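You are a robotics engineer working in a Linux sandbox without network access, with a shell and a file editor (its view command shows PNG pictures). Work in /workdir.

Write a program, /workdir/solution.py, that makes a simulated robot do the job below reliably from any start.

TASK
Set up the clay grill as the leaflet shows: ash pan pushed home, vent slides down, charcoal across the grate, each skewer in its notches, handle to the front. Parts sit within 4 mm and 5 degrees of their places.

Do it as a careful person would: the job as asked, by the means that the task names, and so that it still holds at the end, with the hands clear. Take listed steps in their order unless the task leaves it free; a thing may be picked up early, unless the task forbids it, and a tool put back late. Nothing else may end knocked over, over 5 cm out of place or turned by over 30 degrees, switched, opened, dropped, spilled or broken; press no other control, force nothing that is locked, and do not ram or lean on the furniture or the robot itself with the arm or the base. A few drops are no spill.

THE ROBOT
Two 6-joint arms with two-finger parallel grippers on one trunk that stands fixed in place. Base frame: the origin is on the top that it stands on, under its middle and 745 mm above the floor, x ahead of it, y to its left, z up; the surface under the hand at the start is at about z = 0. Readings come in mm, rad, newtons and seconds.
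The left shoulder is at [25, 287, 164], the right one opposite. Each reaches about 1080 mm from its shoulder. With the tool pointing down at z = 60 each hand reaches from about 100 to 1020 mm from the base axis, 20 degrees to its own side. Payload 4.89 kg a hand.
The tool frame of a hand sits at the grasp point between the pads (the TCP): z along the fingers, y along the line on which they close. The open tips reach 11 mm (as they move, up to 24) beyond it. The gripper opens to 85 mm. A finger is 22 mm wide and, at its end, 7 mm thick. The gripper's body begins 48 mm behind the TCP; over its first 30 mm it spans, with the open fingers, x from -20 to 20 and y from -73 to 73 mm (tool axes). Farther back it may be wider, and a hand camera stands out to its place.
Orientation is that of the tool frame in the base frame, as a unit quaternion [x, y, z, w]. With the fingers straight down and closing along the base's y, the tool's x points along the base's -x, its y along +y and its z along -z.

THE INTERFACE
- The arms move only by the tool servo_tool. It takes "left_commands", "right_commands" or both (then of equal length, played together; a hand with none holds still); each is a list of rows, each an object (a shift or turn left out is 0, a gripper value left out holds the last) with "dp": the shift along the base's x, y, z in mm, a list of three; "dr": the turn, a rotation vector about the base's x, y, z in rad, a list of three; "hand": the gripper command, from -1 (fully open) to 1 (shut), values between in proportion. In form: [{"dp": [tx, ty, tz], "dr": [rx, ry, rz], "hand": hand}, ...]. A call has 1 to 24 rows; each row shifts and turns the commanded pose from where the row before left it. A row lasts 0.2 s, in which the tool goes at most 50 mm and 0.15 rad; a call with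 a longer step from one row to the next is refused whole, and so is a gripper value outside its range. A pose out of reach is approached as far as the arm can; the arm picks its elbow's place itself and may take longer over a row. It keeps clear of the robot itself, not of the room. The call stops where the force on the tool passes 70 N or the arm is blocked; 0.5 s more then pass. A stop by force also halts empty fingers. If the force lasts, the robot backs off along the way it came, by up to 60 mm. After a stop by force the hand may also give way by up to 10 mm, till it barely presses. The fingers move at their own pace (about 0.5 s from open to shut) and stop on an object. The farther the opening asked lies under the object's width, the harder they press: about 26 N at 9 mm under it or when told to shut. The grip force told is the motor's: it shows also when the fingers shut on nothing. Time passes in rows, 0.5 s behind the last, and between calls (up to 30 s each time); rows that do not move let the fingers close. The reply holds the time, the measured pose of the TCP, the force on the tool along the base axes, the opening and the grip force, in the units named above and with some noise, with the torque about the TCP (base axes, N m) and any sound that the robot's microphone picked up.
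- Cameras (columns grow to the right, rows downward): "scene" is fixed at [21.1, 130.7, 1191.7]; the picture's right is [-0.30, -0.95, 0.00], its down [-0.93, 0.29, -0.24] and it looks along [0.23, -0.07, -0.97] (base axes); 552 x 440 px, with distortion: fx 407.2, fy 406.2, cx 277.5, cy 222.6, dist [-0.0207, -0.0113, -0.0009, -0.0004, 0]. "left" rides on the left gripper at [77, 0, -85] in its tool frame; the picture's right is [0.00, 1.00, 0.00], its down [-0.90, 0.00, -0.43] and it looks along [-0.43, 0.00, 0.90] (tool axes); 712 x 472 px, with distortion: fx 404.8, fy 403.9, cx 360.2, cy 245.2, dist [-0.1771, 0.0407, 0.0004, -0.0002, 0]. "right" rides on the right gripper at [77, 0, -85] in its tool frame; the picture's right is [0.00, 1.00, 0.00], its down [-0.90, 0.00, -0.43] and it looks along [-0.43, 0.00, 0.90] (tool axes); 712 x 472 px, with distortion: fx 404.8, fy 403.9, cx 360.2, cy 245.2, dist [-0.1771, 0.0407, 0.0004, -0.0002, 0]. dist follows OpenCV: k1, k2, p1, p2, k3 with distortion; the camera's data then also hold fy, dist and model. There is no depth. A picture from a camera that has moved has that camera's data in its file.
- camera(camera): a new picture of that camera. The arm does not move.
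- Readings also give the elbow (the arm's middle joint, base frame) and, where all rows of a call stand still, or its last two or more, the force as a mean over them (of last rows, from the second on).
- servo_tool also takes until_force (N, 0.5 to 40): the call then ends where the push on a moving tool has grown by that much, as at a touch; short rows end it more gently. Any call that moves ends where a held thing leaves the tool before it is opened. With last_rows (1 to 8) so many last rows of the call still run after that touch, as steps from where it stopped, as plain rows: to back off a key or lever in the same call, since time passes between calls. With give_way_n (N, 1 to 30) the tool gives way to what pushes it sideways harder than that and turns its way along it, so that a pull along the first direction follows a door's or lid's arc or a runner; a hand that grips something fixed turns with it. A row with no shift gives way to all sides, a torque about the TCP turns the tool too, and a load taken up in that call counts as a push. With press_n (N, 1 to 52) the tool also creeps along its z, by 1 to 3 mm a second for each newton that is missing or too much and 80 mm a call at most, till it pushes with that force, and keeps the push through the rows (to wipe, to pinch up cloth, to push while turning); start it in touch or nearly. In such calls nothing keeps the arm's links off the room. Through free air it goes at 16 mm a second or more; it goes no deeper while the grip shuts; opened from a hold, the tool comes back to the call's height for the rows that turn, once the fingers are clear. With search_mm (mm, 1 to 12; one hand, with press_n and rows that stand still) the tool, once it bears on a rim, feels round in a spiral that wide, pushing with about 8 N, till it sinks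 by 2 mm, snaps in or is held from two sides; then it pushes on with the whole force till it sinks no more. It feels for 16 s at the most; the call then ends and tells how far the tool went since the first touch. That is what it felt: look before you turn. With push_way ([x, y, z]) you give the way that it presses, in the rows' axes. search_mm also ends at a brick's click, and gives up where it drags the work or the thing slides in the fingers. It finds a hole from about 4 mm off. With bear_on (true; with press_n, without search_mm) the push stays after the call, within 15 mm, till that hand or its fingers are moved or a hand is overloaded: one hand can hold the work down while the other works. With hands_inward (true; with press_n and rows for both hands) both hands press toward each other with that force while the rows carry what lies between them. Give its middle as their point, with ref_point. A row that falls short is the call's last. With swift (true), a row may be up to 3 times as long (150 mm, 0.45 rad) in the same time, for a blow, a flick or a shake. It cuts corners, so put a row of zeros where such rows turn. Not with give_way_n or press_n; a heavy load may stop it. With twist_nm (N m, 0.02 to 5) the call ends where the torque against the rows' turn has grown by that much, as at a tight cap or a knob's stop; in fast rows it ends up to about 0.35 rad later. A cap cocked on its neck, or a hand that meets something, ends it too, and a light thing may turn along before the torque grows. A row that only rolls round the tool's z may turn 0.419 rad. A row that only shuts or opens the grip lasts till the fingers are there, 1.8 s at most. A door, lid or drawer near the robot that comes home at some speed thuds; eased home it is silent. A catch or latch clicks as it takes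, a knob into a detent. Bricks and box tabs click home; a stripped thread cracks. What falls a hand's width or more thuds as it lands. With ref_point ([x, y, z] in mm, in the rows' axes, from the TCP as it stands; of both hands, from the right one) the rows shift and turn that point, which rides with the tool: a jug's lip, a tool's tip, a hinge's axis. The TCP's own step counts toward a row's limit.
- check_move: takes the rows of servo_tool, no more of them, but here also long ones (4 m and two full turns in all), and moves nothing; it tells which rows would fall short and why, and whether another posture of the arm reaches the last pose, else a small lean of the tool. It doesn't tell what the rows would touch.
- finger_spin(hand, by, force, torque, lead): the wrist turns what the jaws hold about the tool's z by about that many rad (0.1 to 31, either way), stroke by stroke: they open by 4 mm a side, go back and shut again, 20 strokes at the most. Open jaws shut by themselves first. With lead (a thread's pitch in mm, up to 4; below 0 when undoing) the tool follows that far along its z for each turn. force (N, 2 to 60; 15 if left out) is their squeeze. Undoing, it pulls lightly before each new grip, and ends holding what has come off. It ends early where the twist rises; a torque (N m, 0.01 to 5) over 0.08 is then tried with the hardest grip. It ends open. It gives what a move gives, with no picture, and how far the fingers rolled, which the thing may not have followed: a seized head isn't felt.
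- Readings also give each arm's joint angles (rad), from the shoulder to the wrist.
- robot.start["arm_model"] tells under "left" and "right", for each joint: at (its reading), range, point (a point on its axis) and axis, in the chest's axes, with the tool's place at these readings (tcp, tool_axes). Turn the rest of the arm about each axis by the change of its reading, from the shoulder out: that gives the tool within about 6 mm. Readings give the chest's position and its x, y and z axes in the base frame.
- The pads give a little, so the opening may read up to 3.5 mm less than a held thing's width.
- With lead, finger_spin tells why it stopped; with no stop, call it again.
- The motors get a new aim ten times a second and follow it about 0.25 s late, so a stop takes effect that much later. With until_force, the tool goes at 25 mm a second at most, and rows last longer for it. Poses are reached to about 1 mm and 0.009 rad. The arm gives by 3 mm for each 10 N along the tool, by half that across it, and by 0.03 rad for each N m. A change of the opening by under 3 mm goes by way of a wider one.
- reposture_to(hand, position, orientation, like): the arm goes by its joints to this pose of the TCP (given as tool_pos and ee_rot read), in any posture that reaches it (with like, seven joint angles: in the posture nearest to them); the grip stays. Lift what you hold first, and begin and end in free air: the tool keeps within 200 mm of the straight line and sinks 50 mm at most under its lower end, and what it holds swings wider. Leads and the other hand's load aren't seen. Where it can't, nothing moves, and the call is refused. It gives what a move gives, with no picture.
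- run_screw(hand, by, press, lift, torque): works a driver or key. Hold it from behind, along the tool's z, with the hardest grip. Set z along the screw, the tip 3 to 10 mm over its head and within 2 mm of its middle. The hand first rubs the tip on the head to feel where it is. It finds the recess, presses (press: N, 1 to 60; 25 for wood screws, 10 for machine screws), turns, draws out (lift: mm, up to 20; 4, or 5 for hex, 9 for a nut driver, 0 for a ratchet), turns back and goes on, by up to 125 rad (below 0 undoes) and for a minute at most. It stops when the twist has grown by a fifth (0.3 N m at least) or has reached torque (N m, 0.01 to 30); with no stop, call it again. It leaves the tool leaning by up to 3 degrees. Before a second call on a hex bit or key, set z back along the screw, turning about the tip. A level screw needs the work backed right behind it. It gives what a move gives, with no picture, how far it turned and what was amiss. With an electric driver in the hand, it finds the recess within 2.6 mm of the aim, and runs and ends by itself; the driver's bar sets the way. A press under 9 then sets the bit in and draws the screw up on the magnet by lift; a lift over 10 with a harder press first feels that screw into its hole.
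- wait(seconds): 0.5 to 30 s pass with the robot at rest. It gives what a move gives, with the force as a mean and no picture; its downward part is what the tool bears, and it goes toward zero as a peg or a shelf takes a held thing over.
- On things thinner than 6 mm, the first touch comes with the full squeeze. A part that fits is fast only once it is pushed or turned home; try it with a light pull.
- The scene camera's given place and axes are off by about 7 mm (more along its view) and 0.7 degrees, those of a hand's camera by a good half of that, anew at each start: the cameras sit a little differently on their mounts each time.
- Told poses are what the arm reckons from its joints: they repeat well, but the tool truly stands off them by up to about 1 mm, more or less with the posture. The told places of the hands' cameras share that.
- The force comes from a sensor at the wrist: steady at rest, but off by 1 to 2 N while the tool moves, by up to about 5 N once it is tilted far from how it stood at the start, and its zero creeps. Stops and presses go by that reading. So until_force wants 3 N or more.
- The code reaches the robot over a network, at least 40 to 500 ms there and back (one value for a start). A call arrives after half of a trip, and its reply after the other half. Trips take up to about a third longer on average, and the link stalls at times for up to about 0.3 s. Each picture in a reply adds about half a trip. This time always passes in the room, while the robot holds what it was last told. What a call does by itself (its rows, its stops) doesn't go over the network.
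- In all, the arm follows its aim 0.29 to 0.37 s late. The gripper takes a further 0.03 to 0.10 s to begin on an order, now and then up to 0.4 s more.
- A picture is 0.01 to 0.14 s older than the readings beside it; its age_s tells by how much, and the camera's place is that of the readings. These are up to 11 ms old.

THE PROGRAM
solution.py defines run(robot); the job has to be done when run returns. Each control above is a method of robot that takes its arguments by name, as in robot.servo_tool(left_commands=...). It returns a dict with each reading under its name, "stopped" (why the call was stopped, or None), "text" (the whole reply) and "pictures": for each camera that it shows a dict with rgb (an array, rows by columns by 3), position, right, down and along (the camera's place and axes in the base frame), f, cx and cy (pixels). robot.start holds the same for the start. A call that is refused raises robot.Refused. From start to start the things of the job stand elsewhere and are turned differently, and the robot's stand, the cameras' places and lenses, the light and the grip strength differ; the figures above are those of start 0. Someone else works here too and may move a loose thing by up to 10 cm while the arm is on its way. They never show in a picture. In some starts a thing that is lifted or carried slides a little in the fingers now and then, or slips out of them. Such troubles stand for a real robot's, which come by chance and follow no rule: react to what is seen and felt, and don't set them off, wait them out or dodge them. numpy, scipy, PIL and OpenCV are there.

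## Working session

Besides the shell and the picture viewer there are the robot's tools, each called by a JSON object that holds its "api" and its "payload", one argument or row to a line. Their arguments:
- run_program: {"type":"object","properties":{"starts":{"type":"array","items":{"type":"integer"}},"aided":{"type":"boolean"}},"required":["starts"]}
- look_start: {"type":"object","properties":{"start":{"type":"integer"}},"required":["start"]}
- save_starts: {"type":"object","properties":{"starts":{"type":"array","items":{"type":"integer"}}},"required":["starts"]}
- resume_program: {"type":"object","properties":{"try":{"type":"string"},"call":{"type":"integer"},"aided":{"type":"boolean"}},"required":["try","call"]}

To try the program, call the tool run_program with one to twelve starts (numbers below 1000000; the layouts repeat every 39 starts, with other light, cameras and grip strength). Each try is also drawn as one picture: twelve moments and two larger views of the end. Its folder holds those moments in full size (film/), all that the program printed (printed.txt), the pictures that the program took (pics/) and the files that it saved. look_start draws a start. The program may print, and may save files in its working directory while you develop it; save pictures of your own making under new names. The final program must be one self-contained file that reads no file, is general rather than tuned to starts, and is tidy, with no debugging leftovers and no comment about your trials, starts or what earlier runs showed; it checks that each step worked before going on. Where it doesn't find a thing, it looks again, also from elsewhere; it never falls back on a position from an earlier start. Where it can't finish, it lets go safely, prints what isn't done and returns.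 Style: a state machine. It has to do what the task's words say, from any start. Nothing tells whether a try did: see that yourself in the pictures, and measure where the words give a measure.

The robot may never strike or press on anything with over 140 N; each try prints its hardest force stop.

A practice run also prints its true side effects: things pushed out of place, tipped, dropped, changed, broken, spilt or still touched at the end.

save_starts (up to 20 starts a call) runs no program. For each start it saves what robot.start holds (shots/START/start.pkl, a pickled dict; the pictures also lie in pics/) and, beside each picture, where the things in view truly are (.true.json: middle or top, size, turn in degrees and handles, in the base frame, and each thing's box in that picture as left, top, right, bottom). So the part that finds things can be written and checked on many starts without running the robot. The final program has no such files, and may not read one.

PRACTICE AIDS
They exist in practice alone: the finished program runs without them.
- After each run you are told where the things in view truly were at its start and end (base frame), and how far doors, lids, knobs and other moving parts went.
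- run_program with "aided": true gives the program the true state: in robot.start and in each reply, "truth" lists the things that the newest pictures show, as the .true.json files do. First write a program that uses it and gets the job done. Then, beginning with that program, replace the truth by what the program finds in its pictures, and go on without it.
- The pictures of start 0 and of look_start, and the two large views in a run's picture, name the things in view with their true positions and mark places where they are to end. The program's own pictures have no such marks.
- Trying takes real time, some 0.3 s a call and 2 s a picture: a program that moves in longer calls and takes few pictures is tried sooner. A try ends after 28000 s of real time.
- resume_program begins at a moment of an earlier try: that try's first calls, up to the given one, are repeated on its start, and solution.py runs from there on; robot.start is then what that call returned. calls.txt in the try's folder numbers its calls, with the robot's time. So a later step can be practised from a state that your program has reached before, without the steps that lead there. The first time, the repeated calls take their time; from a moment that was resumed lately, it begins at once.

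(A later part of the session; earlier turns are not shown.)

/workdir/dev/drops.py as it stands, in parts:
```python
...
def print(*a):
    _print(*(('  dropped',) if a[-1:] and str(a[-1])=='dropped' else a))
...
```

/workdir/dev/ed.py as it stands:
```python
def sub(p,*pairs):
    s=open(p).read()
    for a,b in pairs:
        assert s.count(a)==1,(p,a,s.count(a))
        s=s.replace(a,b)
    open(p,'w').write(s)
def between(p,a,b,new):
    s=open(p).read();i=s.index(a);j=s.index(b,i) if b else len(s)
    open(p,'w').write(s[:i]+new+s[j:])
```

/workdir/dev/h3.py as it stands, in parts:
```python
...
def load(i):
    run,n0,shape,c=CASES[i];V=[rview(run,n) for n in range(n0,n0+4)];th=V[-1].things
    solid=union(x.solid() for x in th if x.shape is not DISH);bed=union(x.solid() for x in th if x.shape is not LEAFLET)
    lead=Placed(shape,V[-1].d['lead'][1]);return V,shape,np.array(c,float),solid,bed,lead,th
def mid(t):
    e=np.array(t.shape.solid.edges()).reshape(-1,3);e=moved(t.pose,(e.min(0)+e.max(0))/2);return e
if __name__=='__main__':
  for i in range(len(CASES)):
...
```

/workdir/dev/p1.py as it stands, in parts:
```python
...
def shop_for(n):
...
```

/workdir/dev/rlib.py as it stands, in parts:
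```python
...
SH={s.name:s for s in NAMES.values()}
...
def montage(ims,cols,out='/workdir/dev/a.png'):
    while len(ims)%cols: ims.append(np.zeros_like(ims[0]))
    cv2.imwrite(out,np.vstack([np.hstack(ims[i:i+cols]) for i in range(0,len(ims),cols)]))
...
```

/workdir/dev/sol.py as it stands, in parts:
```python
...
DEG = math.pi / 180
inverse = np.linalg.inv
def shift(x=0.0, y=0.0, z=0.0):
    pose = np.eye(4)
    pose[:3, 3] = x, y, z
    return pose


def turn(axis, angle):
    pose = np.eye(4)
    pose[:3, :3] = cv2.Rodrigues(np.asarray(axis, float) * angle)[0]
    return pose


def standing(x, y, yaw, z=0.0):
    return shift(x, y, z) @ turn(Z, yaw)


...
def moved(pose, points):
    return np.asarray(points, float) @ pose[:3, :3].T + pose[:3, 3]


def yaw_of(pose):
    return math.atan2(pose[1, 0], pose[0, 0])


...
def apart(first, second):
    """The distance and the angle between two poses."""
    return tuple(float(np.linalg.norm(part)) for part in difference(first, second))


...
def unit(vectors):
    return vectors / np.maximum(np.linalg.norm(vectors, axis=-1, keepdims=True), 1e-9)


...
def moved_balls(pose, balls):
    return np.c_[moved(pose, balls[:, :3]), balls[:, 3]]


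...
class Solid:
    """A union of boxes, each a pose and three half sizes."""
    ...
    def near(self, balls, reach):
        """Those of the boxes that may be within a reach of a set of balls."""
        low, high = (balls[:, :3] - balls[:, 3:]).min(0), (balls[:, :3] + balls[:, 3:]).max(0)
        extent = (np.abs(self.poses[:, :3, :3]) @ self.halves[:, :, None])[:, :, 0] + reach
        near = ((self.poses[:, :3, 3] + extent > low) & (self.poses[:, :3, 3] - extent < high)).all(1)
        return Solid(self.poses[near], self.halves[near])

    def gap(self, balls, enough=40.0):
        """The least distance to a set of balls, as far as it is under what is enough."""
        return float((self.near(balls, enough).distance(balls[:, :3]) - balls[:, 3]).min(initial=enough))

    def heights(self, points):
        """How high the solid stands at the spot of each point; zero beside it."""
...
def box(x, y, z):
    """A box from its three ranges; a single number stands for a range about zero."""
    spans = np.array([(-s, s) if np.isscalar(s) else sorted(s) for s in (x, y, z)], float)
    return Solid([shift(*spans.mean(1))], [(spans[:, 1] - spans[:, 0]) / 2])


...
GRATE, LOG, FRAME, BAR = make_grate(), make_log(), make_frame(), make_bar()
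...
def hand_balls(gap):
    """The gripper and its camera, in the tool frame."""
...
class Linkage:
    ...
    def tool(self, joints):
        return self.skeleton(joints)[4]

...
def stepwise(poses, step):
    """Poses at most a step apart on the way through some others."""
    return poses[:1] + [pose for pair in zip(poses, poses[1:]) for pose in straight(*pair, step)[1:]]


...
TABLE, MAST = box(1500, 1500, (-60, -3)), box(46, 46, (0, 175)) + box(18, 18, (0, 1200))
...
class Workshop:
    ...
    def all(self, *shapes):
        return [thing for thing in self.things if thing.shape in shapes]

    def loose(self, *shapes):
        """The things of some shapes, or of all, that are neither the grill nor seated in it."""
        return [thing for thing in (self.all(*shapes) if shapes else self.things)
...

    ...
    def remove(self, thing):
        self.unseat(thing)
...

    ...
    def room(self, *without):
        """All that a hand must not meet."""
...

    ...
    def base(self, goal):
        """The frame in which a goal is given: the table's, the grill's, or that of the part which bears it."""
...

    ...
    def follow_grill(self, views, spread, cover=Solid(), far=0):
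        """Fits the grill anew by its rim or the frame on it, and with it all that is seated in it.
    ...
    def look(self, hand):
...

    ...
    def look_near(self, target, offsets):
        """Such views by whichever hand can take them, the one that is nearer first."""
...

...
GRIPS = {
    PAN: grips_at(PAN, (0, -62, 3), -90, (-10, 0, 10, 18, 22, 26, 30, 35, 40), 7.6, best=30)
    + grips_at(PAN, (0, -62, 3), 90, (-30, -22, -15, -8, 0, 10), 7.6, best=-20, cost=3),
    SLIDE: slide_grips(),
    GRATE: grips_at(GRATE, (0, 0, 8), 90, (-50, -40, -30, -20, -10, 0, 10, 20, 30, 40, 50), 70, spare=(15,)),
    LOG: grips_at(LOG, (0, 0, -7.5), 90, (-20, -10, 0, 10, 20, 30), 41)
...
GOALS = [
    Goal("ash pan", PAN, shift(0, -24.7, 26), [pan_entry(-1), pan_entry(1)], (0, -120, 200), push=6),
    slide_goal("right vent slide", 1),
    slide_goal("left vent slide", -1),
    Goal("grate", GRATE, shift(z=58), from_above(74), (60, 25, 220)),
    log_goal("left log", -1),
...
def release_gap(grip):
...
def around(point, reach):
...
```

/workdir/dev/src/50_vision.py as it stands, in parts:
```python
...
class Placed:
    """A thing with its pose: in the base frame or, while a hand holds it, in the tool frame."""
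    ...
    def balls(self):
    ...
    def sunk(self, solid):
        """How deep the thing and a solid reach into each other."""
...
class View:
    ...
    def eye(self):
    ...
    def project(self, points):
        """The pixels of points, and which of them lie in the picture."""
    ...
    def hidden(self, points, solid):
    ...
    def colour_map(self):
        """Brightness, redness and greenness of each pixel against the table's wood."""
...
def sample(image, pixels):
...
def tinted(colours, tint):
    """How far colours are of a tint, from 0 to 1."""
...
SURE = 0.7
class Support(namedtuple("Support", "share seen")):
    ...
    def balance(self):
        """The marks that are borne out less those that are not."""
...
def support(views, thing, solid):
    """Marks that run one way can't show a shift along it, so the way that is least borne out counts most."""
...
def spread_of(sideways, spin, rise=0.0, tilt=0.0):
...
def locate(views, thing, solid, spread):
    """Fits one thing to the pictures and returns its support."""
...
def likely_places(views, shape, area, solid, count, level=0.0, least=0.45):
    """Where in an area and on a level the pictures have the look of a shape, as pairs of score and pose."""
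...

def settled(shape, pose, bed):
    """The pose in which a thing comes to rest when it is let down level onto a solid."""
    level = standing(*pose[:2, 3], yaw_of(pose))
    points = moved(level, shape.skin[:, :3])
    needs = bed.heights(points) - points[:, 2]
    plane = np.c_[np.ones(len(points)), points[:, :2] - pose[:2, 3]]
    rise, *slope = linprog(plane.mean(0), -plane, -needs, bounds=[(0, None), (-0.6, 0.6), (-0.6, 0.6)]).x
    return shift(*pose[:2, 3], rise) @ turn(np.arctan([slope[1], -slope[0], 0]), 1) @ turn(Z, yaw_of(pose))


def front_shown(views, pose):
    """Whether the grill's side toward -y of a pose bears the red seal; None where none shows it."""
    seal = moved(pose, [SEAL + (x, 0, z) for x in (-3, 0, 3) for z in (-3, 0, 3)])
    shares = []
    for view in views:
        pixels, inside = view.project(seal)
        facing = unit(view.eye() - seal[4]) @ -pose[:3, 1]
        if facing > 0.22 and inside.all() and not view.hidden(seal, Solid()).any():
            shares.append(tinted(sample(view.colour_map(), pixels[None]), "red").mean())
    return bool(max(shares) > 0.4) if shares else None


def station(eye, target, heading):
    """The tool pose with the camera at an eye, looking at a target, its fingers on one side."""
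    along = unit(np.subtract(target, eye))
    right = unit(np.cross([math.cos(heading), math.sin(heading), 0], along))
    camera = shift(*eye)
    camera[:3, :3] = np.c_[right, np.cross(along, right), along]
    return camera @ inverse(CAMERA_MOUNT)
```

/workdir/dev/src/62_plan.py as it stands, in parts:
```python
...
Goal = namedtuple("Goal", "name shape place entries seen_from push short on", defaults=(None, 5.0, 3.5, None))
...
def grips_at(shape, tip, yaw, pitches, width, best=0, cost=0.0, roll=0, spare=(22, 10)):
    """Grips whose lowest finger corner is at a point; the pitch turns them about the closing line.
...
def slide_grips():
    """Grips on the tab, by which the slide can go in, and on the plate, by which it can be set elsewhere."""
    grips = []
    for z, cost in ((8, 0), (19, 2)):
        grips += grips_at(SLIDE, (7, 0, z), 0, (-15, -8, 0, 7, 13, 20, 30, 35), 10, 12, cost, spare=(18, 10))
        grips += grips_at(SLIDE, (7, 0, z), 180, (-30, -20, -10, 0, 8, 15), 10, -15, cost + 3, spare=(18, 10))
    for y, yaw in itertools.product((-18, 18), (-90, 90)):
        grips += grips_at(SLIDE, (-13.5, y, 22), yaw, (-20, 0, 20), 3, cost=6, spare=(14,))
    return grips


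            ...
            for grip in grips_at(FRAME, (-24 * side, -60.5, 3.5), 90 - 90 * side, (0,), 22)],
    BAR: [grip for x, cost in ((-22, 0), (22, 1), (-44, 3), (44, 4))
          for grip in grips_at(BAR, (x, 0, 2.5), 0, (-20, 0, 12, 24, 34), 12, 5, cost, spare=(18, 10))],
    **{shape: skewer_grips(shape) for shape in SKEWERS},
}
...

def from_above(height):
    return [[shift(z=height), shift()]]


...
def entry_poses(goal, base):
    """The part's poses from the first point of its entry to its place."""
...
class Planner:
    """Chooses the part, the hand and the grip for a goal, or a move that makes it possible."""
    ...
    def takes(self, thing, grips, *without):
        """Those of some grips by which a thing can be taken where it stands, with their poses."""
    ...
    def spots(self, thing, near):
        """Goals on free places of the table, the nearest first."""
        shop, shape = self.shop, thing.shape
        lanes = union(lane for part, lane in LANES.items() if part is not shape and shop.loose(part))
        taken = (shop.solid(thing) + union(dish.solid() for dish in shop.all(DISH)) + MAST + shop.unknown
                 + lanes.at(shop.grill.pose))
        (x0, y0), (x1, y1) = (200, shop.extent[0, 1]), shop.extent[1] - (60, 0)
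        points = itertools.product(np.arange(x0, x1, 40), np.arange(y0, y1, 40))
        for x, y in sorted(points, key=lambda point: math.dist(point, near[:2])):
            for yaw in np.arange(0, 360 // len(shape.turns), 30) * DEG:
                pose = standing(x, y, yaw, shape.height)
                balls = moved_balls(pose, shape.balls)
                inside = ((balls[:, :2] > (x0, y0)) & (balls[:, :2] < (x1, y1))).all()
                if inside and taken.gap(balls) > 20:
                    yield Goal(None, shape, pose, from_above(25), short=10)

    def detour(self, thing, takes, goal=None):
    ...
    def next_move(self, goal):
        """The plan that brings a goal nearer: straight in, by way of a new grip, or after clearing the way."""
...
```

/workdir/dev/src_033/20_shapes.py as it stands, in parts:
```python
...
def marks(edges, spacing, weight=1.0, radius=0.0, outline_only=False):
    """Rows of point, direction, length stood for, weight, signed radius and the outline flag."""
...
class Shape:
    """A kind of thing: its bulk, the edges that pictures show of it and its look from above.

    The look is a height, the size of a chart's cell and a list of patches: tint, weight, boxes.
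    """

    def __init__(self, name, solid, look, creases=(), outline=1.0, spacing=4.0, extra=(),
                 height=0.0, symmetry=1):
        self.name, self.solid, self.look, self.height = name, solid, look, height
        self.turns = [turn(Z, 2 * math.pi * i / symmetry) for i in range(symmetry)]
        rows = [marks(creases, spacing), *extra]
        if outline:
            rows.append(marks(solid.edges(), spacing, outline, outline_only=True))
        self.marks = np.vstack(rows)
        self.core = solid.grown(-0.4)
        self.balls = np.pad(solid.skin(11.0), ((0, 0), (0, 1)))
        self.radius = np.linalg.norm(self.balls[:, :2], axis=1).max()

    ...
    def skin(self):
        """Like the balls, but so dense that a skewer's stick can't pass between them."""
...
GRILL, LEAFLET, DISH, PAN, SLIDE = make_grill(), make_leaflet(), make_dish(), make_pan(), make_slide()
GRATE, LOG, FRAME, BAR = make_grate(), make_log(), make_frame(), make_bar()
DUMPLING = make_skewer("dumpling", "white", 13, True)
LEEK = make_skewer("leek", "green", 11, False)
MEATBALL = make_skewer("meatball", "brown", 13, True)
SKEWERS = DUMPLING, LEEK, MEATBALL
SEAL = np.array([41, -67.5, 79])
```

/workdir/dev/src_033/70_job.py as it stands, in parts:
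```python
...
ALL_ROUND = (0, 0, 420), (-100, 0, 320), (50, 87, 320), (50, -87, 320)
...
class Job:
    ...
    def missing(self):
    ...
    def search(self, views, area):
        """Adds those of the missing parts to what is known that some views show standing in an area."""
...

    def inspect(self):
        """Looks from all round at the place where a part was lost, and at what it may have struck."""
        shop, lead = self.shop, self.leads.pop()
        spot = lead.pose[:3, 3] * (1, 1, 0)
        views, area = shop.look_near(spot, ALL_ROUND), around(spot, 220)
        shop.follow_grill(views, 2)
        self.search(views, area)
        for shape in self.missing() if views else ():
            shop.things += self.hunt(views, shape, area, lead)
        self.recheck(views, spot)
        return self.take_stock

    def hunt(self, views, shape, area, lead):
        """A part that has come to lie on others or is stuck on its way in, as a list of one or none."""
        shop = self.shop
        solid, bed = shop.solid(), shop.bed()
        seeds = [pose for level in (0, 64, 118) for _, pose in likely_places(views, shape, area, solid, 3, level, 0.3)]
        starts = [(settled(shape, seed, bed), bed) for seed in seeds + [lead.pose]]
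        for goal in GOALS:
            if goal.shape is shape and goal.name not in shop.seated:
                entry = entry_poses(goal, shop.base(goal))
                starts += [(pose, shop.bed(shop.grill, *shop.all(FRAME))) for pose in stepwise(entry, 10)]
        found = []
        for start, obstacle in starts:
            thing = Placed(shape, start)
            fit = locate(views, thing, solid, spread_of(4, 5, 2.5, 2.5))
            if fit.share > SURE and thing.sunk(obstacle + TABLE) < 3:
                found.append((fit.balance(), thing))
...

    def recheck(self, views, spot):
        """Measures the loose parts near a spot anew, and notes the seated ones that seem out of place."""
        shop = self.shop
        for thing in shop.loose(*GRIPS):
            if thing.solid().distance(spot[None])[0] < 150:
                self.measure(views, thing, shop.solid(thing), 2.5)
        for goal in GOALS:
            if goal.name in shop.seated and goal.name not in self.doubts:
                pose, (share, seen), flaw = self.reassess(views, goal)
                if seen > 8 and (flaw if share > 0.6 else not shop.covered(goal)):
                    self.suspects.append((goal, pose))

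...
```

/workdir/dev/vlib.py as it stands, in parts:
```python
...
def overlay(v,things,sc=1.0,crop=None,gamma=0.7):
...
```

```bash
cd /workdir/dev; cp -r src src_037; python3 - <<'E'
from ed import *
sub('src/20_shapes.py',('''SKEWERS = DUMPLING, LEEK, MEATBALL
''','''SKEWERS = DUMPLING, LEEK, MEATBALL
STEEL_LUMP = Shape("steel lump", box(13, 13, (0, 26)), (15, 3, [("steel", 1, box(13, 13, 1))]), symmetry=4)
'''))
between('src/50_vision.py','def settled(','def front_shown','''def settled(shape, pose, bed):
    """The pose in which a thing comes to rest when it is let down onto a solid and tips as far as it can."""
    bed = bed.near(np.array([[*pose[:2, 3], 60, shape.radius + 80]]), 0)
    for _ in range(8):
        points = moved(pose, shape.skin[:, :3])
        middle = points.mean(0)
        plane = np.c_[np.ones(len(points)), (points - middle)[:, :2]]
        rise, *slope = linprog(X, -plane, points[:, 2] - bed.heights(points),
                               bounds=[(None, None), (-0.25, 0.25), (-0.25, 0.25)]).x
        pose = shift(*middle + rise * Z) @ turn(np.arctan([slope[1], -slope[0], 0]), 1) @ shift(*-middle) @ pose
        if math.hypot(*slope) < 0.02:
            break
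    return pose


def tumbles(shape, seeds, count):
    """Random poses about some scored ones. A thing turns the more about an axis, the slimmer it is round it."""
    random = np.random.default_rng(0)
    middle = shape.balls[:, :3].mean(0)
    squares = (shape.balls[:, :3] - middle) ** 2
    spins = 1600 / (squares.sum(1, keepdims=True) - squares).max(0)
    odds = np.array([score for score, _ in seeds]) ** 4
    for index in random.choice(len(seeds), count, p=odds / odds.sum()):
        pose = shift(*random.normal(0, 6, 3)) @ seeds[index][1] @ shift(*middle)
        for axis in np.argsort(spins):
            pose = pose @ turn(np.eye(3)[axis], random.normal(0, spins[axis]))
        yield pose @ shift(*-middle)


''')
E
./build.sh; cat > h7.py <<'E'
from h3 import *
def hunt(V,shape,area,solid,bed,hints,N):
    seeds=[s for level in (0,64,118) for s in likely_places(V,STEEL_LUMP if shape is SLIDE else shape,area,solid,3,level,0.3)]+[(0.45,p) for p in hints]
    out=[]
    for k,P in enumerate([p for _,p in seeds]+list(tumbles(shape,seeds,N))):
        t=Placed(shape,settled(shape,P,bed));a=min(9,400/shape.radius)
        f=locate(V,t,solid,spread_of(5,a,2.5,a/2))
        for _ in range(2):
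            if f.share>0.45: f=locate(V,t,solid,spread_of(3,a*.7,2,a/2))
        out.append((f,k,t))
    return out
def tintshare(V,t,solid):
    tot=[]
    for v in V:
        P=t.balls()[:,:3];px,ok=v.project(P);ok&=~v.hidden(P,solid)
        tot+=list(tinted(sample(v.colour_map(),px[None]),t.shape.look[2][0][0])[0][ok])
    return np.mean(tot or [0]),len(tot)/len(P)/len(V)
if __name__=='__main__':
  for a in sys.argv[2:]:
    i=int(a.split(':')[0]);V,shape,c,solid,bed,lead,th=load(i);area=around(lead.pose[:3,3],220);t0=time.time()
    if ':' in a: shape=SH[a.split(':')[1].replace('_',' ')]
    g=[t for t in th if t.shape is GRILL][0]
    hints=[lead.pose]+[g.pose@q.place for q in GOALS if q.shape is shape and not any(t.shape is shape and apart(t.pose,g.pose@q.place)[0]<8 for t in th)]
    out=hunt(V,shape,area,solid,bed,hints,int(sys.argv[1]))
    R=[(f.balance(),f.share,f.seen,k,*(mid(t)-c),math.degrees(math.acos(min(1,t.pose[2,2]))),t.sunk(bed+TABLE),*tintshare(V,t,solid)) for f,k,t in out if f.share>0.55]
    R=[r for r in sorted(R,reverse=True) if r[8]<4];U=[]
    for r in R:
        for u in U:
            if np.abs(np.subtract(r[4:8],u[4:8])).max()<3: u[-1]+=1;break
        else: U.append([*r,1])
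    print(a,shape.name,round(time.time()-t0),'s')
    for u in U[:4]: print('   bal %.0f share %.2f seen %.0f k %d  d %.0f %.0f %.0f tilt %.0f sunk %.1f tint %.2f vis %.2f n %d'%tuple(u))
    sys.stdout.flush()
E
export OMP_NUM_THREADS=1 OPENBLAS_NUM_THREADS=1; timeout 570 python3 h7.py 300 0 1 2 3 8 > o1.txt & timeout 570 python3 h7.py 300 4 5 6 7 > o2.txt; wait; cat o1.txt o2.txt
```

```text
0 vent slide 40 s
   bal 204 share 0.92 seen 245 k 262  d -0 -1 0 tilt 42 sunk 2.8 tint 0.76 vis 0.87 n 5
   bal 107 share 0.76 seen 208 k 237  d 1 -2 11 tilt 71 sunk -0.0 tint 0.76 vis 1.00 n 1
   bal 88 share 0.81 seen 143 k 31  d 0 -1 1 tilt 137 sunk 2.9 tint 0.82 vis 0.86 n 3
   bal 79 share 0.71 seen 188 k 37  d 1 -3 14 tilt 79 sunk -0.0 tint 0.76 vis 1.00 n 1
1 vent slide 38 s
   bal 12 share 0.80 seen 19 k 181  d 101 388 77 tilt 74 sunk 2.4 tint 0.38 vis 0.05 n 1
2 vent slide 35 s
   bal 80 share 0.90 seen 99 k 25  d 0 0 -1 tilt 89 sunk -0.0 tint 0.43 vis 0.98 n 2
3 vent slide 39 s
   bal 123 share 0.85 seen 173 k 15  d 1 1 1 tilt 93 sunk -0.0 tint 0.86 vis 0.92 n 3
8 log 41 s
   bal 61 share 0.80 seen 101 k 91  d 118 197 63 tilt 165 sunk 0.2 tint 0.81 vis 0.38 n 1
   bal 55 share 0.78 seen 99 k 108  d 118 196 61 tilt 50 sunk 0.6 tint 0.93 vis 0.34 n 1
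   bal 52 share 0.73 seen 111 k 252  d 118 238 62 tilt 63 sunk 0.6 tint 0.97 vis 0.37 n 1
   bal 10 share 0.55 seen 91 k 291  d 121 245 81 tilt 97 sunk -0.0 tint 0.95 vis 0.40 n 1
4 notched bar 76 s
   bal 505 share 0.88 seen 657 k 3  d 1 0 0 tilt 17 sunk -0.0 tint 0.83 vis 0.95 n 4
   bal 208 share 0.73 seen 460 k 278  d 2 0 2 tilt 87 sunk -0.0 tint 0.73 vis 0.95 n 2
   bal 186 share 0.74 seen 389 k 48  d 2 4 0 tilt 163 sunk -0.0 tint 0.84 vis 0.95 n 1
   bal 142 share 0.66 seen 438 k 61  d 40 -59 -31 tilt 180 sunk -0.0 tint 0.79 vis 0.65 n 2
5 notched bar 106 s
   bal 328 share 0.81 seen 522 k 233  d 1 1 -0 tilt 93 sunk -0.0 tint 0.77 vis 0.89 n 20
   bal 221 share 0.85 seen 319 k 44  d 1 1 -1 tilt 168 sunk 1.4 tint 0.85 vis 0.89 n 6
   bal 217 share 0.84 seen 317 k 148  d 1 1 0 tilt 173 sunk -0.0 tint 0.83 vis 0.89 n 3
   bal 142 share 0.68 seen 399 k 16  d -14 7 -0 tilt 85 sunk -0.0 tint 0.11 vis 0.79 n 1
6 notched bar 97 s
   bal 268 share 0.87 seen 363 k 301  d 0 0 5 tilt 162 sunk -0.0 tint 0.90 vis 0.92 n 2
   bal 217 share 0.74 seen 461 k 252  d -0 0 0 tilt 92 sunk -0.0 tint 0.78 vis 0.91 n 21
   bal 199 share 0.68 seen 546 k 178  d 0 1 -1 tilt 95 sunk -0.0 tint 0.80 vis 0.92 n 16
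   bal 145 share 0.70 seen 361 k 205  d -0 0 1 tilt 167 sunk -0.0 tint 0.87 vis 0.92 n 12
7 log 38 s
   bal 96 share 0.76 seen 182 k 25  d 1 -0 -0 tilt 122 sunk 0.6 tint 0.91 vis 0.86 n 1
   bal 96 share 0.76 seen 182 k 10  d 1 -0 -0 tilt 2 sunk 0.6 tint 0.91 vis 0.86 n 1
   bal 96 share 0.76 seen 183 k 65  d 1 -0 -1 tilt 58 sunk 0.7 tint 0.91 vis 0.85 n 1
   bal 96 share 0.76 seen 182 k 260  d 1 -0 -1 tilt 62 sunk 0.6 tint 0.91 vis 0.85 n 1
```

```bash
cd /workdir/dev; python3 - <<'E'
from ed import *
between('src/50_vision.py','def tumbles(','def front_shown','''def tumbles(shape, seeds, count):
    """Random poses about some scored ones. A thing turns the more about an axis, the slimmer it is round it."""
    random = np.random.default_rng(0)
    middle = shape.balls[:, :3].mean(0)
    squares = (shape.balls[:, :3] - middle) ** 2
    spins = 1600 / (squares.sum(1, keepdims=True) - squares).max(0)
    odds = np.array([score for score, _ in seeds]) ** 4
    for index in random.choice(len(seeds), count, p=odds / odds.sum()):
        pose = shift(*random.normal(0, 6, 3)) @ seeds[index][1] @ shift(*middle)
        for axis in np.argsort(spins):
            pose = pose @ turn(np.eye(3)[axis], random.normal(0, spins[axis]))
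        yield pose @ shift(*-middle)


def find_fallen(views, shape, starts, solid, bed):
    """The fits of a shape from some rough poses that are borne out and lie on a bed, as pairs of merit and thing."""
    spin = min(9, 400 / shape.radius)
    for start in starts:
        thing = Placed(shape, start)
        for scale in (1, 0.65, 0.65):
            fit = locate(views, thing, solid, scale * spread_of(5, spin, 2.7, spin / 2))
            if fit.share < 0.45:
                break
        if fit.share > SURE - 0.05 and fit.balance() > 20 and thing.sunk(bed + TABLE) < 3.5:
            thing.pose = max((thing.pose @ roll for roll in shape.rolls), key=lambda pose: pose[2, 2])
            distance, angle = apart(thing.pose, settled(shape, thing.pose, bed))
            yield fit.balance() * (1 if distance < 4 and angle < 10 * DEG else 0.6), thing


''')
sub('src/20_shapes.py',('''        rows = [marks(creases, spacing), *extra]
''','''        self.rolls = [turn(Y, i * math.pi / 3) for i in range(6 if height else 1)]
        rows = [marks(creases, spacing), *extra]
'''),('''    The look is a height, the size of a chart's cell and a list of patches: tint, weight, boxes.
''','''    The look is a height, the size of a chart's cell and a list of patches: tint, weight, boxes.
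    A thing with a height of its own has its origin on its axis, about which it can roll.
'''))
E
./build.sh; cat > h8.py <<'E'
from h3 import *
for a in sys.argv[2:]:
    i=int(a.split(':')[0]);V,shape,c,solid,bed,lead,th=load(i);area=around(lead.pose[:3,3],220);t0=time.time()
    if ':' in a: shape=SH[a.split(':')[1].replace('_',' ')]
    seeds=[s for level in (0,64,118) for s in likely_places(V,STEEL_LUMP if shape is SLIDE else shape,area,solid,3,level,0.3)]+[(0.3,lead.pose)]
    P=[p for _,p in seeds]+(list(tumbles(shape,seeds,int(sys.argv[1]))) if shape in(SLIDE,BAR) else [])
    R=[(m,*support(V,t,solid),*(mid(t)-c),math.degrees(math.acos(min(1,t.pose[2,2])))) for m,t in find_fallen(V,shape,(settled(shape,p,bed) for p in P),solid,bed)];U=[]
    for r in sorted(R,reverse=True):
        for u in U:
            if np.abs(np.subtract(r[3:7],u[3:7])).max()<3: u[-1]+=1;break
        else: U.append([*r,1])
    print(a,shape.name,round(time.time()-t0),'s',[(round(s,2),*(p[:2,3]-c[:2]).round().astype(int).tolist()) for s,p in sorted(seeds,key=lambda s:-s[0])[:5]])
    for u in U[:3]: print('   merit %.0f share %.2f seen %.0f  d %.0f %.0f %.0f tilt %.0f n %d'%tuple(u))
    sys.stdout.flush()
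E
export OMP_NUM_THREADS=1 OPENBLAS_NUM_THREADS=1; timeout 575 python3 h8.py 700 0 1 2 3 7:vent_slide 9:vent_slide > o1.txt & timeout 575 python3 h8.py 200 4 5 6 7 8 9 8:notched_bar 9:notched_bar 2:notched_bar > o2.txt; wait; cat o1.txt o2.txt
```

```text
0 vent slide 85 s [(0.74, 113, 316), (0.72, 8, -2), (0.65, 17, 7), (0.64, -70, 136), (0.62, 95, 289)]
   merit 123 share 0.92 seen 245  d -0 -1 0 tilt 42 n 3
   merit 53 share 0.81 seen 143  d -0 -1 1 tilt 137 n 6
   merit 41 share 0.74 seen 144  d 0 -2 -3 tilt 104 n 1
1 vent slide 86 s [(0.73, -3, -8), (0.69, 144, 136), (0.63, 273, 187), (0.59, 291, 241), (0.57, 3, 1)]
   merit 71 share 0.80 seen 200  d -0 -0 -1 tilt 39 n 2
2 vent slide 84 s [(0.83, 12, -41), (0.79, 9, -32), (0.76, 54, 127), (0.63, 69, 145), (0.57, -93, 73)]
   merit 22 share 0.66 seen 113  d 0 1 -1 tilt 91 n 2
3 vent slide 87 s [(0.85, -23, 26), (0.76, -32, -31), (0.76, -32, 41), (0.75, -23, -16), (0.67, -182, 56)]
   merit 123 share 0.86 seen 173  d 1 1 1 tilt 93 n 3
7:vent_slide vent slide 75 s [(0.71, 103, -42), (0.7, -41, -159), (0.66, 52, -153), (0.66, 115, -42), (0.57, 121, 231)]
   merit 25 share 0.76 seen 80  d 26 -140 18 tilt 89 n 1
9:vent_slide vent slide 89 s [(0.63, 104, -223), (0.62, 113, 5), (0.6, 215, -55), (0.52, 2, -94), (0.51, -58, 74)]
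4 notched bar 46 s [(0.76, 8, 36), (0.71, 0, 8), (0.7, 200, -180), (0.66, 4, 2), (0.64, 42, -78)]
   merit 505 share 0.88 seen 657  d 1 0 0 tilt 17 n 2
   merit 196 share 0.76 seen 373  d 1 0 1 tilt 163 n 1
   merit 151 share 0.79 seen 433  d 4 0 5 tilt 110 n 1
5 notched bar 67 s [(0.93, 0, -1), (0.82, 10, 21), (0.82, -10, -23), (0.55, -12, 3), (0.53, -38, -69)]
   merit 328 share 0.81 seen 521  d 1 1 -0 tilt 93 n 14
   merit 216 share 0.84 seen 317  d 1 1 0 tilt 173 n 1
   merit 63 share 0.65 seen 342  d -0 4 14 tilt 180 n 1
6 notched bar 65 s [(0.93, 0, 0), (0.81, 8, -24), (0.81, -8, 24), (0.67, 2, -6), (0.59, 8, -30)]
   merit 217 share 0.74 seen 461  d -0 0 0 tilt 92 n 15
   merit 199 share 0.68 seen 546  d 0 1 -1 tilt 95 n 7
   merit 100 share 0.69 seen 439  d 56 47 7 tilt 174 n 1
7 log 1 s [(0.7, 7, -123), (0.55, 22, 15), (0.54, -5, 171), (0.54, -2, 33), (0.53, 1, -138)]
   merit 29 share 0.66 seen 152  d 7 -110 4 tilt 1 n 1
8 log 2 s [(0.86, 3, 0), (0.7, -117, -216), (0.69, 12, -18), (0.66, 42, -216), (0.64, -87, 36)]
9 grate 6 s [(0.66, 8, -7), (0.62, 2, 2), (0.54, -1, 17), (0.48, 14, -31), (0.46, -7, 26)]
   merit 1416 share 0.98 seen 1489  d 1 -0 0 tilt 19 n 2
   merit 460 share 0.66 seen 1484  d -7 20 0 tilt 19 n 2
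8:notched_bar notched bar 41 s [(0.68, 69, 208), (0.54, 69, 182), (0.48, 71, 158), (0.3, 37, 4)]
9:notched_bar notched bar 49 s [(0.76, 102, -108), (0.71, 102, -82), (0.7, 100, -132), (0.51, -36, -6), (0.51, -28, -30)]
2:notched_bar notched bar 55 s [(0.57, 103, 7), (0.56, 97, -21), (0.56, 91, -47), (0.47, 83, -1), (0.46, 79, -27)]
   merit 119 share 0.91 seen 240  d 104 16 -4 tilt 77 n 1
   merit 65 share 0.76 seen 212  d 106 16 9 tilt 165 n 1
   merit 45 share 0.73 seen 162  d 113 15 -6 tilt 50 n 1
```

```bash
cd /workdir/dev; grep -n -A6 "344.0, -535" ../runs/036_start77/log.txt | grep -v "  fit" | cut -c1-170; export OMP_NUM_THREADS=1; cat > h9.py <<'E'
from h3 import *
ims=[]
for i,n in ((8,0),(8,1),(2,0),(2,1)):
    V,shape,c,solid,bed,lead,th=load(i);v=V[n];px=v.project(c[None]+([100,0,0] if i==2 else 0))[0][0]
    im=overlay(v,[],1.0);H,W=im.shape[:2];x,y=int(W-px[0]),int(H-px[1]);im=cv2.copyMakeBorder(im,200,200,200,200,0)[y+200-120:y+200+120,x+200-160:x+200+160];ims.append(cv2.resize(im,None,fx=1.5,fy=1.5))
montage(ims,2)
V,shape,c,solid,bed,lead,th=load(8)
s=likely_places(V,shape,around(c,220),solid,3,0,0.3)[0][1];P=settled(shape,s,bed);t=Placed(shape,P);print(P[:3,3]-c,P[2,:3])
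for k in range(3): print(locate(V,t,solid,spread_of(5,9,2.7,4.5)),t.pose[:3,3]-c,t.pose[2,:3],t.sunk(bed+TABLE))
E
python3 h9.py
```

```text
241:   MOVED sight_grill charcoal log [344.0, -535.0, 26.0] 41.0 tilt 165
242-   MOVED sight_grill vent slide [436.0, -493.0, 15.0] 64.0 tilt 90
243-   MOVED sight_grill meatball skewer [458.0, -563.0, 19.0] -98.0 tilt 4
245-[544 t=1096] sight_grill up to v180 [] ['log', 'vent slide']
[ 5.   -1.    5.06] [-0.   -0.34  0.94]
Support(share=np.float64(0.983687269231552), seen=np.float64(257.2444721176739)) [ 0.28 -0.31 -0.79] [ 0.22 -0.18  0.96] 8.875956909712873
Support(share=np.float64(0.9864092467720971), seen=np.float64(257.4744367038218)) [ 0.15 -0.26 -0.49] [ 0.21 -0.17  0.96] 8.739145161177674
Support(share=np.float64(0.9863886317867421), seen=np.float64(257.472662469723)) [ 0.15 -0.26 -0.49] [ 0.21 -0.17  0.96] 8.738199792851791
```

View /workdir/dev/a.png

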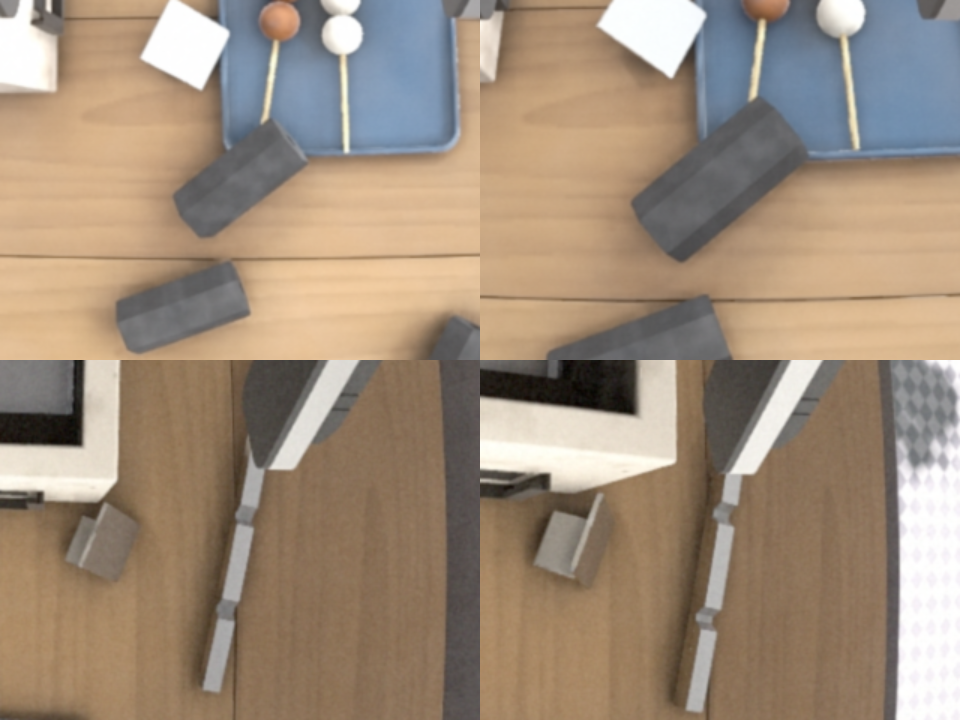

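```bash
cd /workdir/dev; python3 - <<'E'
from ed import *
between('src/50_vision.py','def tumbles(','def front_shown','''def tumbles(views, shape, area, solid):
    """Random poses where a part that topples easily may lie; the slimmer it is, the more it turns about an axis."""
    look, count = {SLIDE: (STEEL_LUMP, 600), BAR: (BAR, 100)}.get(shape, (None, 0))
    seeds = likely_places(views, look, area, solid, 3, 0, 0.3) if look else []
    random = np.random.default_rng(0)
    middle = shape.balls[:, :3].mean(0)
    squares = (shape.balls[:, :3] - middle) ** 2
    spins = 1600 / (squares.sum(1, keepdims=True) - squares).max(0)
    for score, seed in seeds:
        for _ in range(round(count * score ** 4 / sum(other ** 4 for other, _ in seeds))):
            pose = shift(*random.normal(0, 6, 3)) @ seed @ shift(*middle)
            for axis in np.argsort(spins):
                pose = pose @ turn(np.eye(3)[axis], random.normal(0, spins[axis]))
            yield pose @ shift(*-middle)


def fits_from(views, shape, starts, solid, obstacle):
    """The fits of a shape from some rough poses that are borne out and clear of an obstacle, each with its merit."""
    spin = min(9, 400 / shape.radius)
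    for start in starts:
        thing = Placed(shape, start)
        for scale in (1, 0.65, 0.65):
            fit = locate(views, thing, solid, scale * spread_of(5, spin, 2.7, spin / 2))
            if fit.share < 0.45:
                break
        if fit.share > SURE and fit.balance() > 15 and thing.sunk(obstacle) < 3.5:
            thing.pose = max((thing.pose @ roll for roll in shape.rolls), key=lambda pose: pose[2, 2])
            yield fit.balance(), thing


def at_rest(thing, bed):
    distance, angle = apart(thing.pose, settled(thing.shape, thing.pose, bed))
    return distance < 4 and angle < 10 * DEG


''')
between('src/70_job.py','    def inspect(','    def recheck(','''    def inspect(self):
        """Looks from all round at the place where a part was lost, and at what it may have struck."""
        shop, lead = self.shop, self.leads.pop()
        spot = lead.pose[:3, 3] * (1, 1, 0)
        views, area = shop.look_near(spot, ALL_ROUND), around(spot, 220)
        shop.follow_grill(views, 2)
        self.recheck(views, spot)
        self.search(views, area)
        for shape in self.missing() if views else ():
            shop.things += self.hunt(views, shape, area, lead)
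        return self.take_stock

    def hunt(self, views, shape, area, lead):
        """A part that has toppled, lies on others or is stuck on its way in, as a list of one or none."""
        shop = self.shop
        solid, bed = shop.solid(), shop.bed()
        seeds = [pose for level in (0, 64, 118) for _, pose in likely_places(views, shape, area, solid, 3, level, 0.3)]
        seeds += [standing(*lead.pose[:2, 3], yaw_of(lead.pose)), *tumbles(views, shape, area, solid)]
        fallen = [settled(shape, seed, bed) for seed in seeds]
        stuck = [pose for goal in GOALS if goal.shape is shape and goal.name not in shop.seated
                 for pose in stepwise(entry_poses(goal, shop.base(goal)), 10)]
        found = [*fits_from(views, shape, fallen, solid, shop.room()),
                 *fits_from(views, shape, stuck, solid, shop.room(shop.grill, *shop.all(FRAME)))]
        found.sort(key=lambda pair: pair[0] * (1 if at_rest(pair[1], bed) else 0.6))
        return [thing for _, thing in found[-1:]]

''')
sub('src/62_plan.py',('''    for y, yaw in itertools.product((-18, 18), (-90, 90)):
        grips += grips_at(SLIDE, (-13.5, y, 22), yaw, (-20, 0, 20), 3, cost=6, spare=(14,))
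    return grips
''','''    grips += grips_at(SLIDE, (4, 0, 17), 0, (50, 62, 75), 10, cost=4, spare=(14,))
    for y, yaw in itertools.product((-18, 18), (-90, 90)):
        grips += grips_at(SLIDE, (-13.5, y, 22), yaw, (-70, -55, -40, -20, 0, 20, 40, 55, 70), 3, cost=6, spare=(14,))
    return grips


def bar_grips():
    """Grips across the bar and, for one that lies on its side, across its teeth and its foot."""
    grips = []
    for x, cost in ((-22, 0), (22, 1), (-44, 3), (44, 4)):
        grips += grips_at(BAR, (x, 0, 2.5), 0, (-20, 0, 12, 24, 34), 12, 5, cost, spare=(18, 10))
    for x, side in itertools.product((-22, 22), (-1, 1)):
        grips += grips_at(BAR, (x, 3.5 * side, 8), 0, (0,), 16, roll=90 * side, spare=(14,))
    return grips
'''),('''    BAR: [grip for x, cost in ((-22, 0), (22, 1), (-44, 3), (44, 4))
          for grip in grips_at(BAR, (x, 0, 2.5), 0, (-20, 0, 12, 24, 34), 12, 5, cost, spare=(18, 10))],
''','''    BAR: bar_grips(),
'''),('''                    yield Goal(None, shape, pose, from_above(25), short=10)
''','''                    tips = [pose @ tip @ inverse(pose) for tip in TIPS.get(shape, ()) if thing.pose[2, 2] < 0.7]
                    yield Goal(None, shape, pose, [[shift(z=25) @ way, way] for way in (shift(), *tips)], short=10)
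'''),('''def from_above(height):
''','''# A toppled part that the hand can't set quite upright is let go tipped so far that it falls onto its foot.
TIPS = {BAR: [shift(z=10) @ turn(X, side * 27 * DEG) for side in (-1, 1)],
        SLIDE: [shift(z=9) @ turn(axis, 20 * DEG) for axis in (X, -X, Y)]}


def from_above(height):
'''))
E
./build.sh; cat > t1.py <<'E'
from p1 import *
from collections import Counter
rng=np.random.default_rng(int(sys.argv[2]));shape={'s':SLIDE,'b':BAR}[sys.argv[1]]
for k in range(int(sys.argv[3])):
    n=int(rng.integers(39));shop=shop_for(n);G=shop.grill.pose
    upto=1 if shape is SLIDE else 8
    try:
        for g in GOALS[:upto]:
            t=shop.loose(g.shape)[0];t.pose=G@g.place;shop.seated[g.name]=t
        t=shop.loose(shape)[0]
    except IndexError: continue
    for o in shop.loose(shape)[1:]: shop.remove(o)
    P=shift(*t.pose[:2,3],50)
    P[:3,:3]=Rotation.random(random_state=int(rng.integers(1e6))).as_matrix() if shape is SLIDE else (t.pose@turn(X,rng.choice([-1,1])*1.5))[:3,:3]
    t.pose=settled(shape,settled(shape,P,Solid()),Solid())
    if t.pose[2,2]>0.9 or t.sunk(shop.room(t))>0.5: continue
    pl=Planner(shop);t0=time.time();takes=list(pl.takes(t,pl.grips(shape)));p=pl.next_move(GOALS[upto])
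    s=''
    if p:
        e=entry_poses(p.goal,shop.base(p.goal))[-1];s=(p.thing is t,p.goal.name,round(p.cost),p.grip.width,'lean pick',round(math.degrees(math.acos(-p.poses[0][2,2]))),'put',round(math.degrees(math.acos(-(e@p.grip.tool)[2,2]))),'tip',round(math.degrees(math.acos(min(1,e[2,2])))))
    print(n,'up',t.pose[2,:3].round(2),len(takes),s,round(time.time()-t0),flush=True)
E
export OMP_NUM_THREADS=1 OPENBLAS_NUM_THREADS=1; timeout 500 python3 t1.py s 0 26 > o1.txt & timeout 500 python3 t1.py b 0 10 > o2.txt; wait; cat o1.txt o2.txt
```

```text
33 up [-0.38 -0.   -0.93] 0  1
12 up [-0.6  0.8  0. ] 0  1
6 up [ 1. -0. -0.] 0  1
25 up [ 1. -0.  0.] 0  1
19 up [-0.38 -0.   -0.93] 0  1
37 up [ 1.  0. -0.] 0  1
24 up [ 1.  0. -0.] 1 (True, None, 17, 10, 'lean pick', 15, 'put', 76, 'tip', 20) 7
21 up [-0.6 -0.8 -0. ] 3 (True, None, 16, 3, 'lean pick', 49, 'put', 35, 'tip', 20) 1
10 up [-0.6  0.8  0. ] 0  1
26 up [-0.6 -0.8 -0. ] 4 (True, None, 15, 3, 'lean pick', 49, 'put', 35, 'tip', 20) 2
15 up [-1.  0. -0.] 0  1
21 up [-0.38 -0.   -0.93] 0  1
29 up [1. 0. 0.] 0  0
33 up [-0.6  0.8  0. ] 4 (True, None, 17, 3, 'lean pick', 41, 'put', 50, 'tip', 20) 2
3 up [ 1.  0. -0.] 0  0
0 up [-0.6 -0.8  0. ] 4 (True, None, 16, 3, 'lean pick', 49, 'put', 35, 'tip', 20) 2
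3 up [ 1. -0.  0.] 0  1
18 up [1. 0. 0.] 3 (True, 'right vent slide', 14, 10, 'lean pick', 40, 'put', 50, 'tip', 0) 0
15 up [ 1. -0.  0.] 2 (True, 'right vent slide', 15, 10, 'lean pick', 28, 'put', 62, 'tip', 0) 0
0 up [1. 0. 0.] 20 (True, 'right vent slide', 8, 10, 'lean pick', 55, 'put', 35, 'tip', 0) 1
0 up [-0.6 -0.8  0. ] 0  1
20 up [-0.6 -0.8 -0. ] 0  1
10 up [-1. -0. -0.] 0  1
29 up [ 1. -0. -0.] 0  0
33 up [ 0.  1. -0.] 8  16
10 up [-0. -1.  0.] 6  15
1 up [ 0. -1. -0.] 0  1
0 up [ 0. -1. -0.] 6  13
31 up [0. 1. 0.] 6  14
35 up [0. 1. 0.] 6  14
23 up [ 0.  1. -0.] 8  21
28 up [-0.  1. -0.] 4  13
```

```bash
cd /workdir/dev; cat > t2.py <<'E'
from p1 import *
# geometry only: which grips clear the table in each rest pose
ups=[(1,0,0),(-0.6,0.8,0),(-0.38,0,-0.93),(-1,0,0),(0,0,1)]
print(len(GRIPS[SLIDE]))
for up in ups:
    R=Rotation.align_vectors([Z],[unit(np.array(up,float))])[0].as_matrix();P=np.eye(4);P[:3,:3]=R;P[2,3]=-moved(P,SLIDE.skin[:,:3])[:,2].min()
    out=[]
    for i,g in enumerate(GRIPS[SLIDE]):
        T=P@g.tool;r=min(TABLE.gap(moved_balls(T,hand_balls(x))) for x in(g.width,g.opening))
        lean=math.degrees(math.acos(-T[2,2]))
        if r>1.5 and lean<75: out.append((i,g.width,round(lean),round(math.degrees(math.acos(-g.tool[2,2])))))
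    print(up,out if up[2]!=1 else len(out))
for g in GRIPS[BAR][-4:]:
    for tip in TIPS[BAR]:
        T=tip@g.tool;print([round(TABLE.gap(moved_balls(T,hand_balls(x))),1) for x in(g.width,release_gap(g))],T[:3,2],moved(tip,BAR.skin[:,:3])[:,2].min().round(1))
E
python3 t2.py
```

```text
67
(1, 0, 0) [(10, 10, 55, 35), (11, 10, 55, 35), (12, 10, 60, 30), (13, 10, 60, 30), (14, 10, 70, 20), (15, 10, 70, 20), (34, 10, 55, 35), (35, 10, 55, 35), (36, 10, 60, 30), (37, 10, 60, 30), (38, 10, 70, 20), (39, 10, 70, 20), (48, 10, 40, 50), (49, 10, 28, 62), (50, 10, 15, 75)]
(-0.6, 0.8, 0) [(59, 3, 41, 70), (60, 3, 49, 55), (65, 3, 49, 55), (66, 3, 41, 70)]
(-0.38, 0, -0.93) []
(-1, 0, 0) []
(0, 0, 1) 65
[-43.3, -43.3] [ 0.   -0.89  0.45] 7.3
[-0.3, 0.0] [ 0.   -0.89 -0.45] 7.3
[-0.3, 0.0] [ 0.    0.89 -0.45] 7.3
[-43.3, -43.3] [0.   0.89 0.45] 7.3
[-0.3, 0.0] [ 0.    0.89 -0.45] 7.3
[-43.3, -43.3] [0.   0.89 0.45] 7.3
[-43.3, -43.3] [-0.   -0.89  0.45] 7.3
[-0.3, 0.0] [-0.   -0.89 -0.45] 7.3
```

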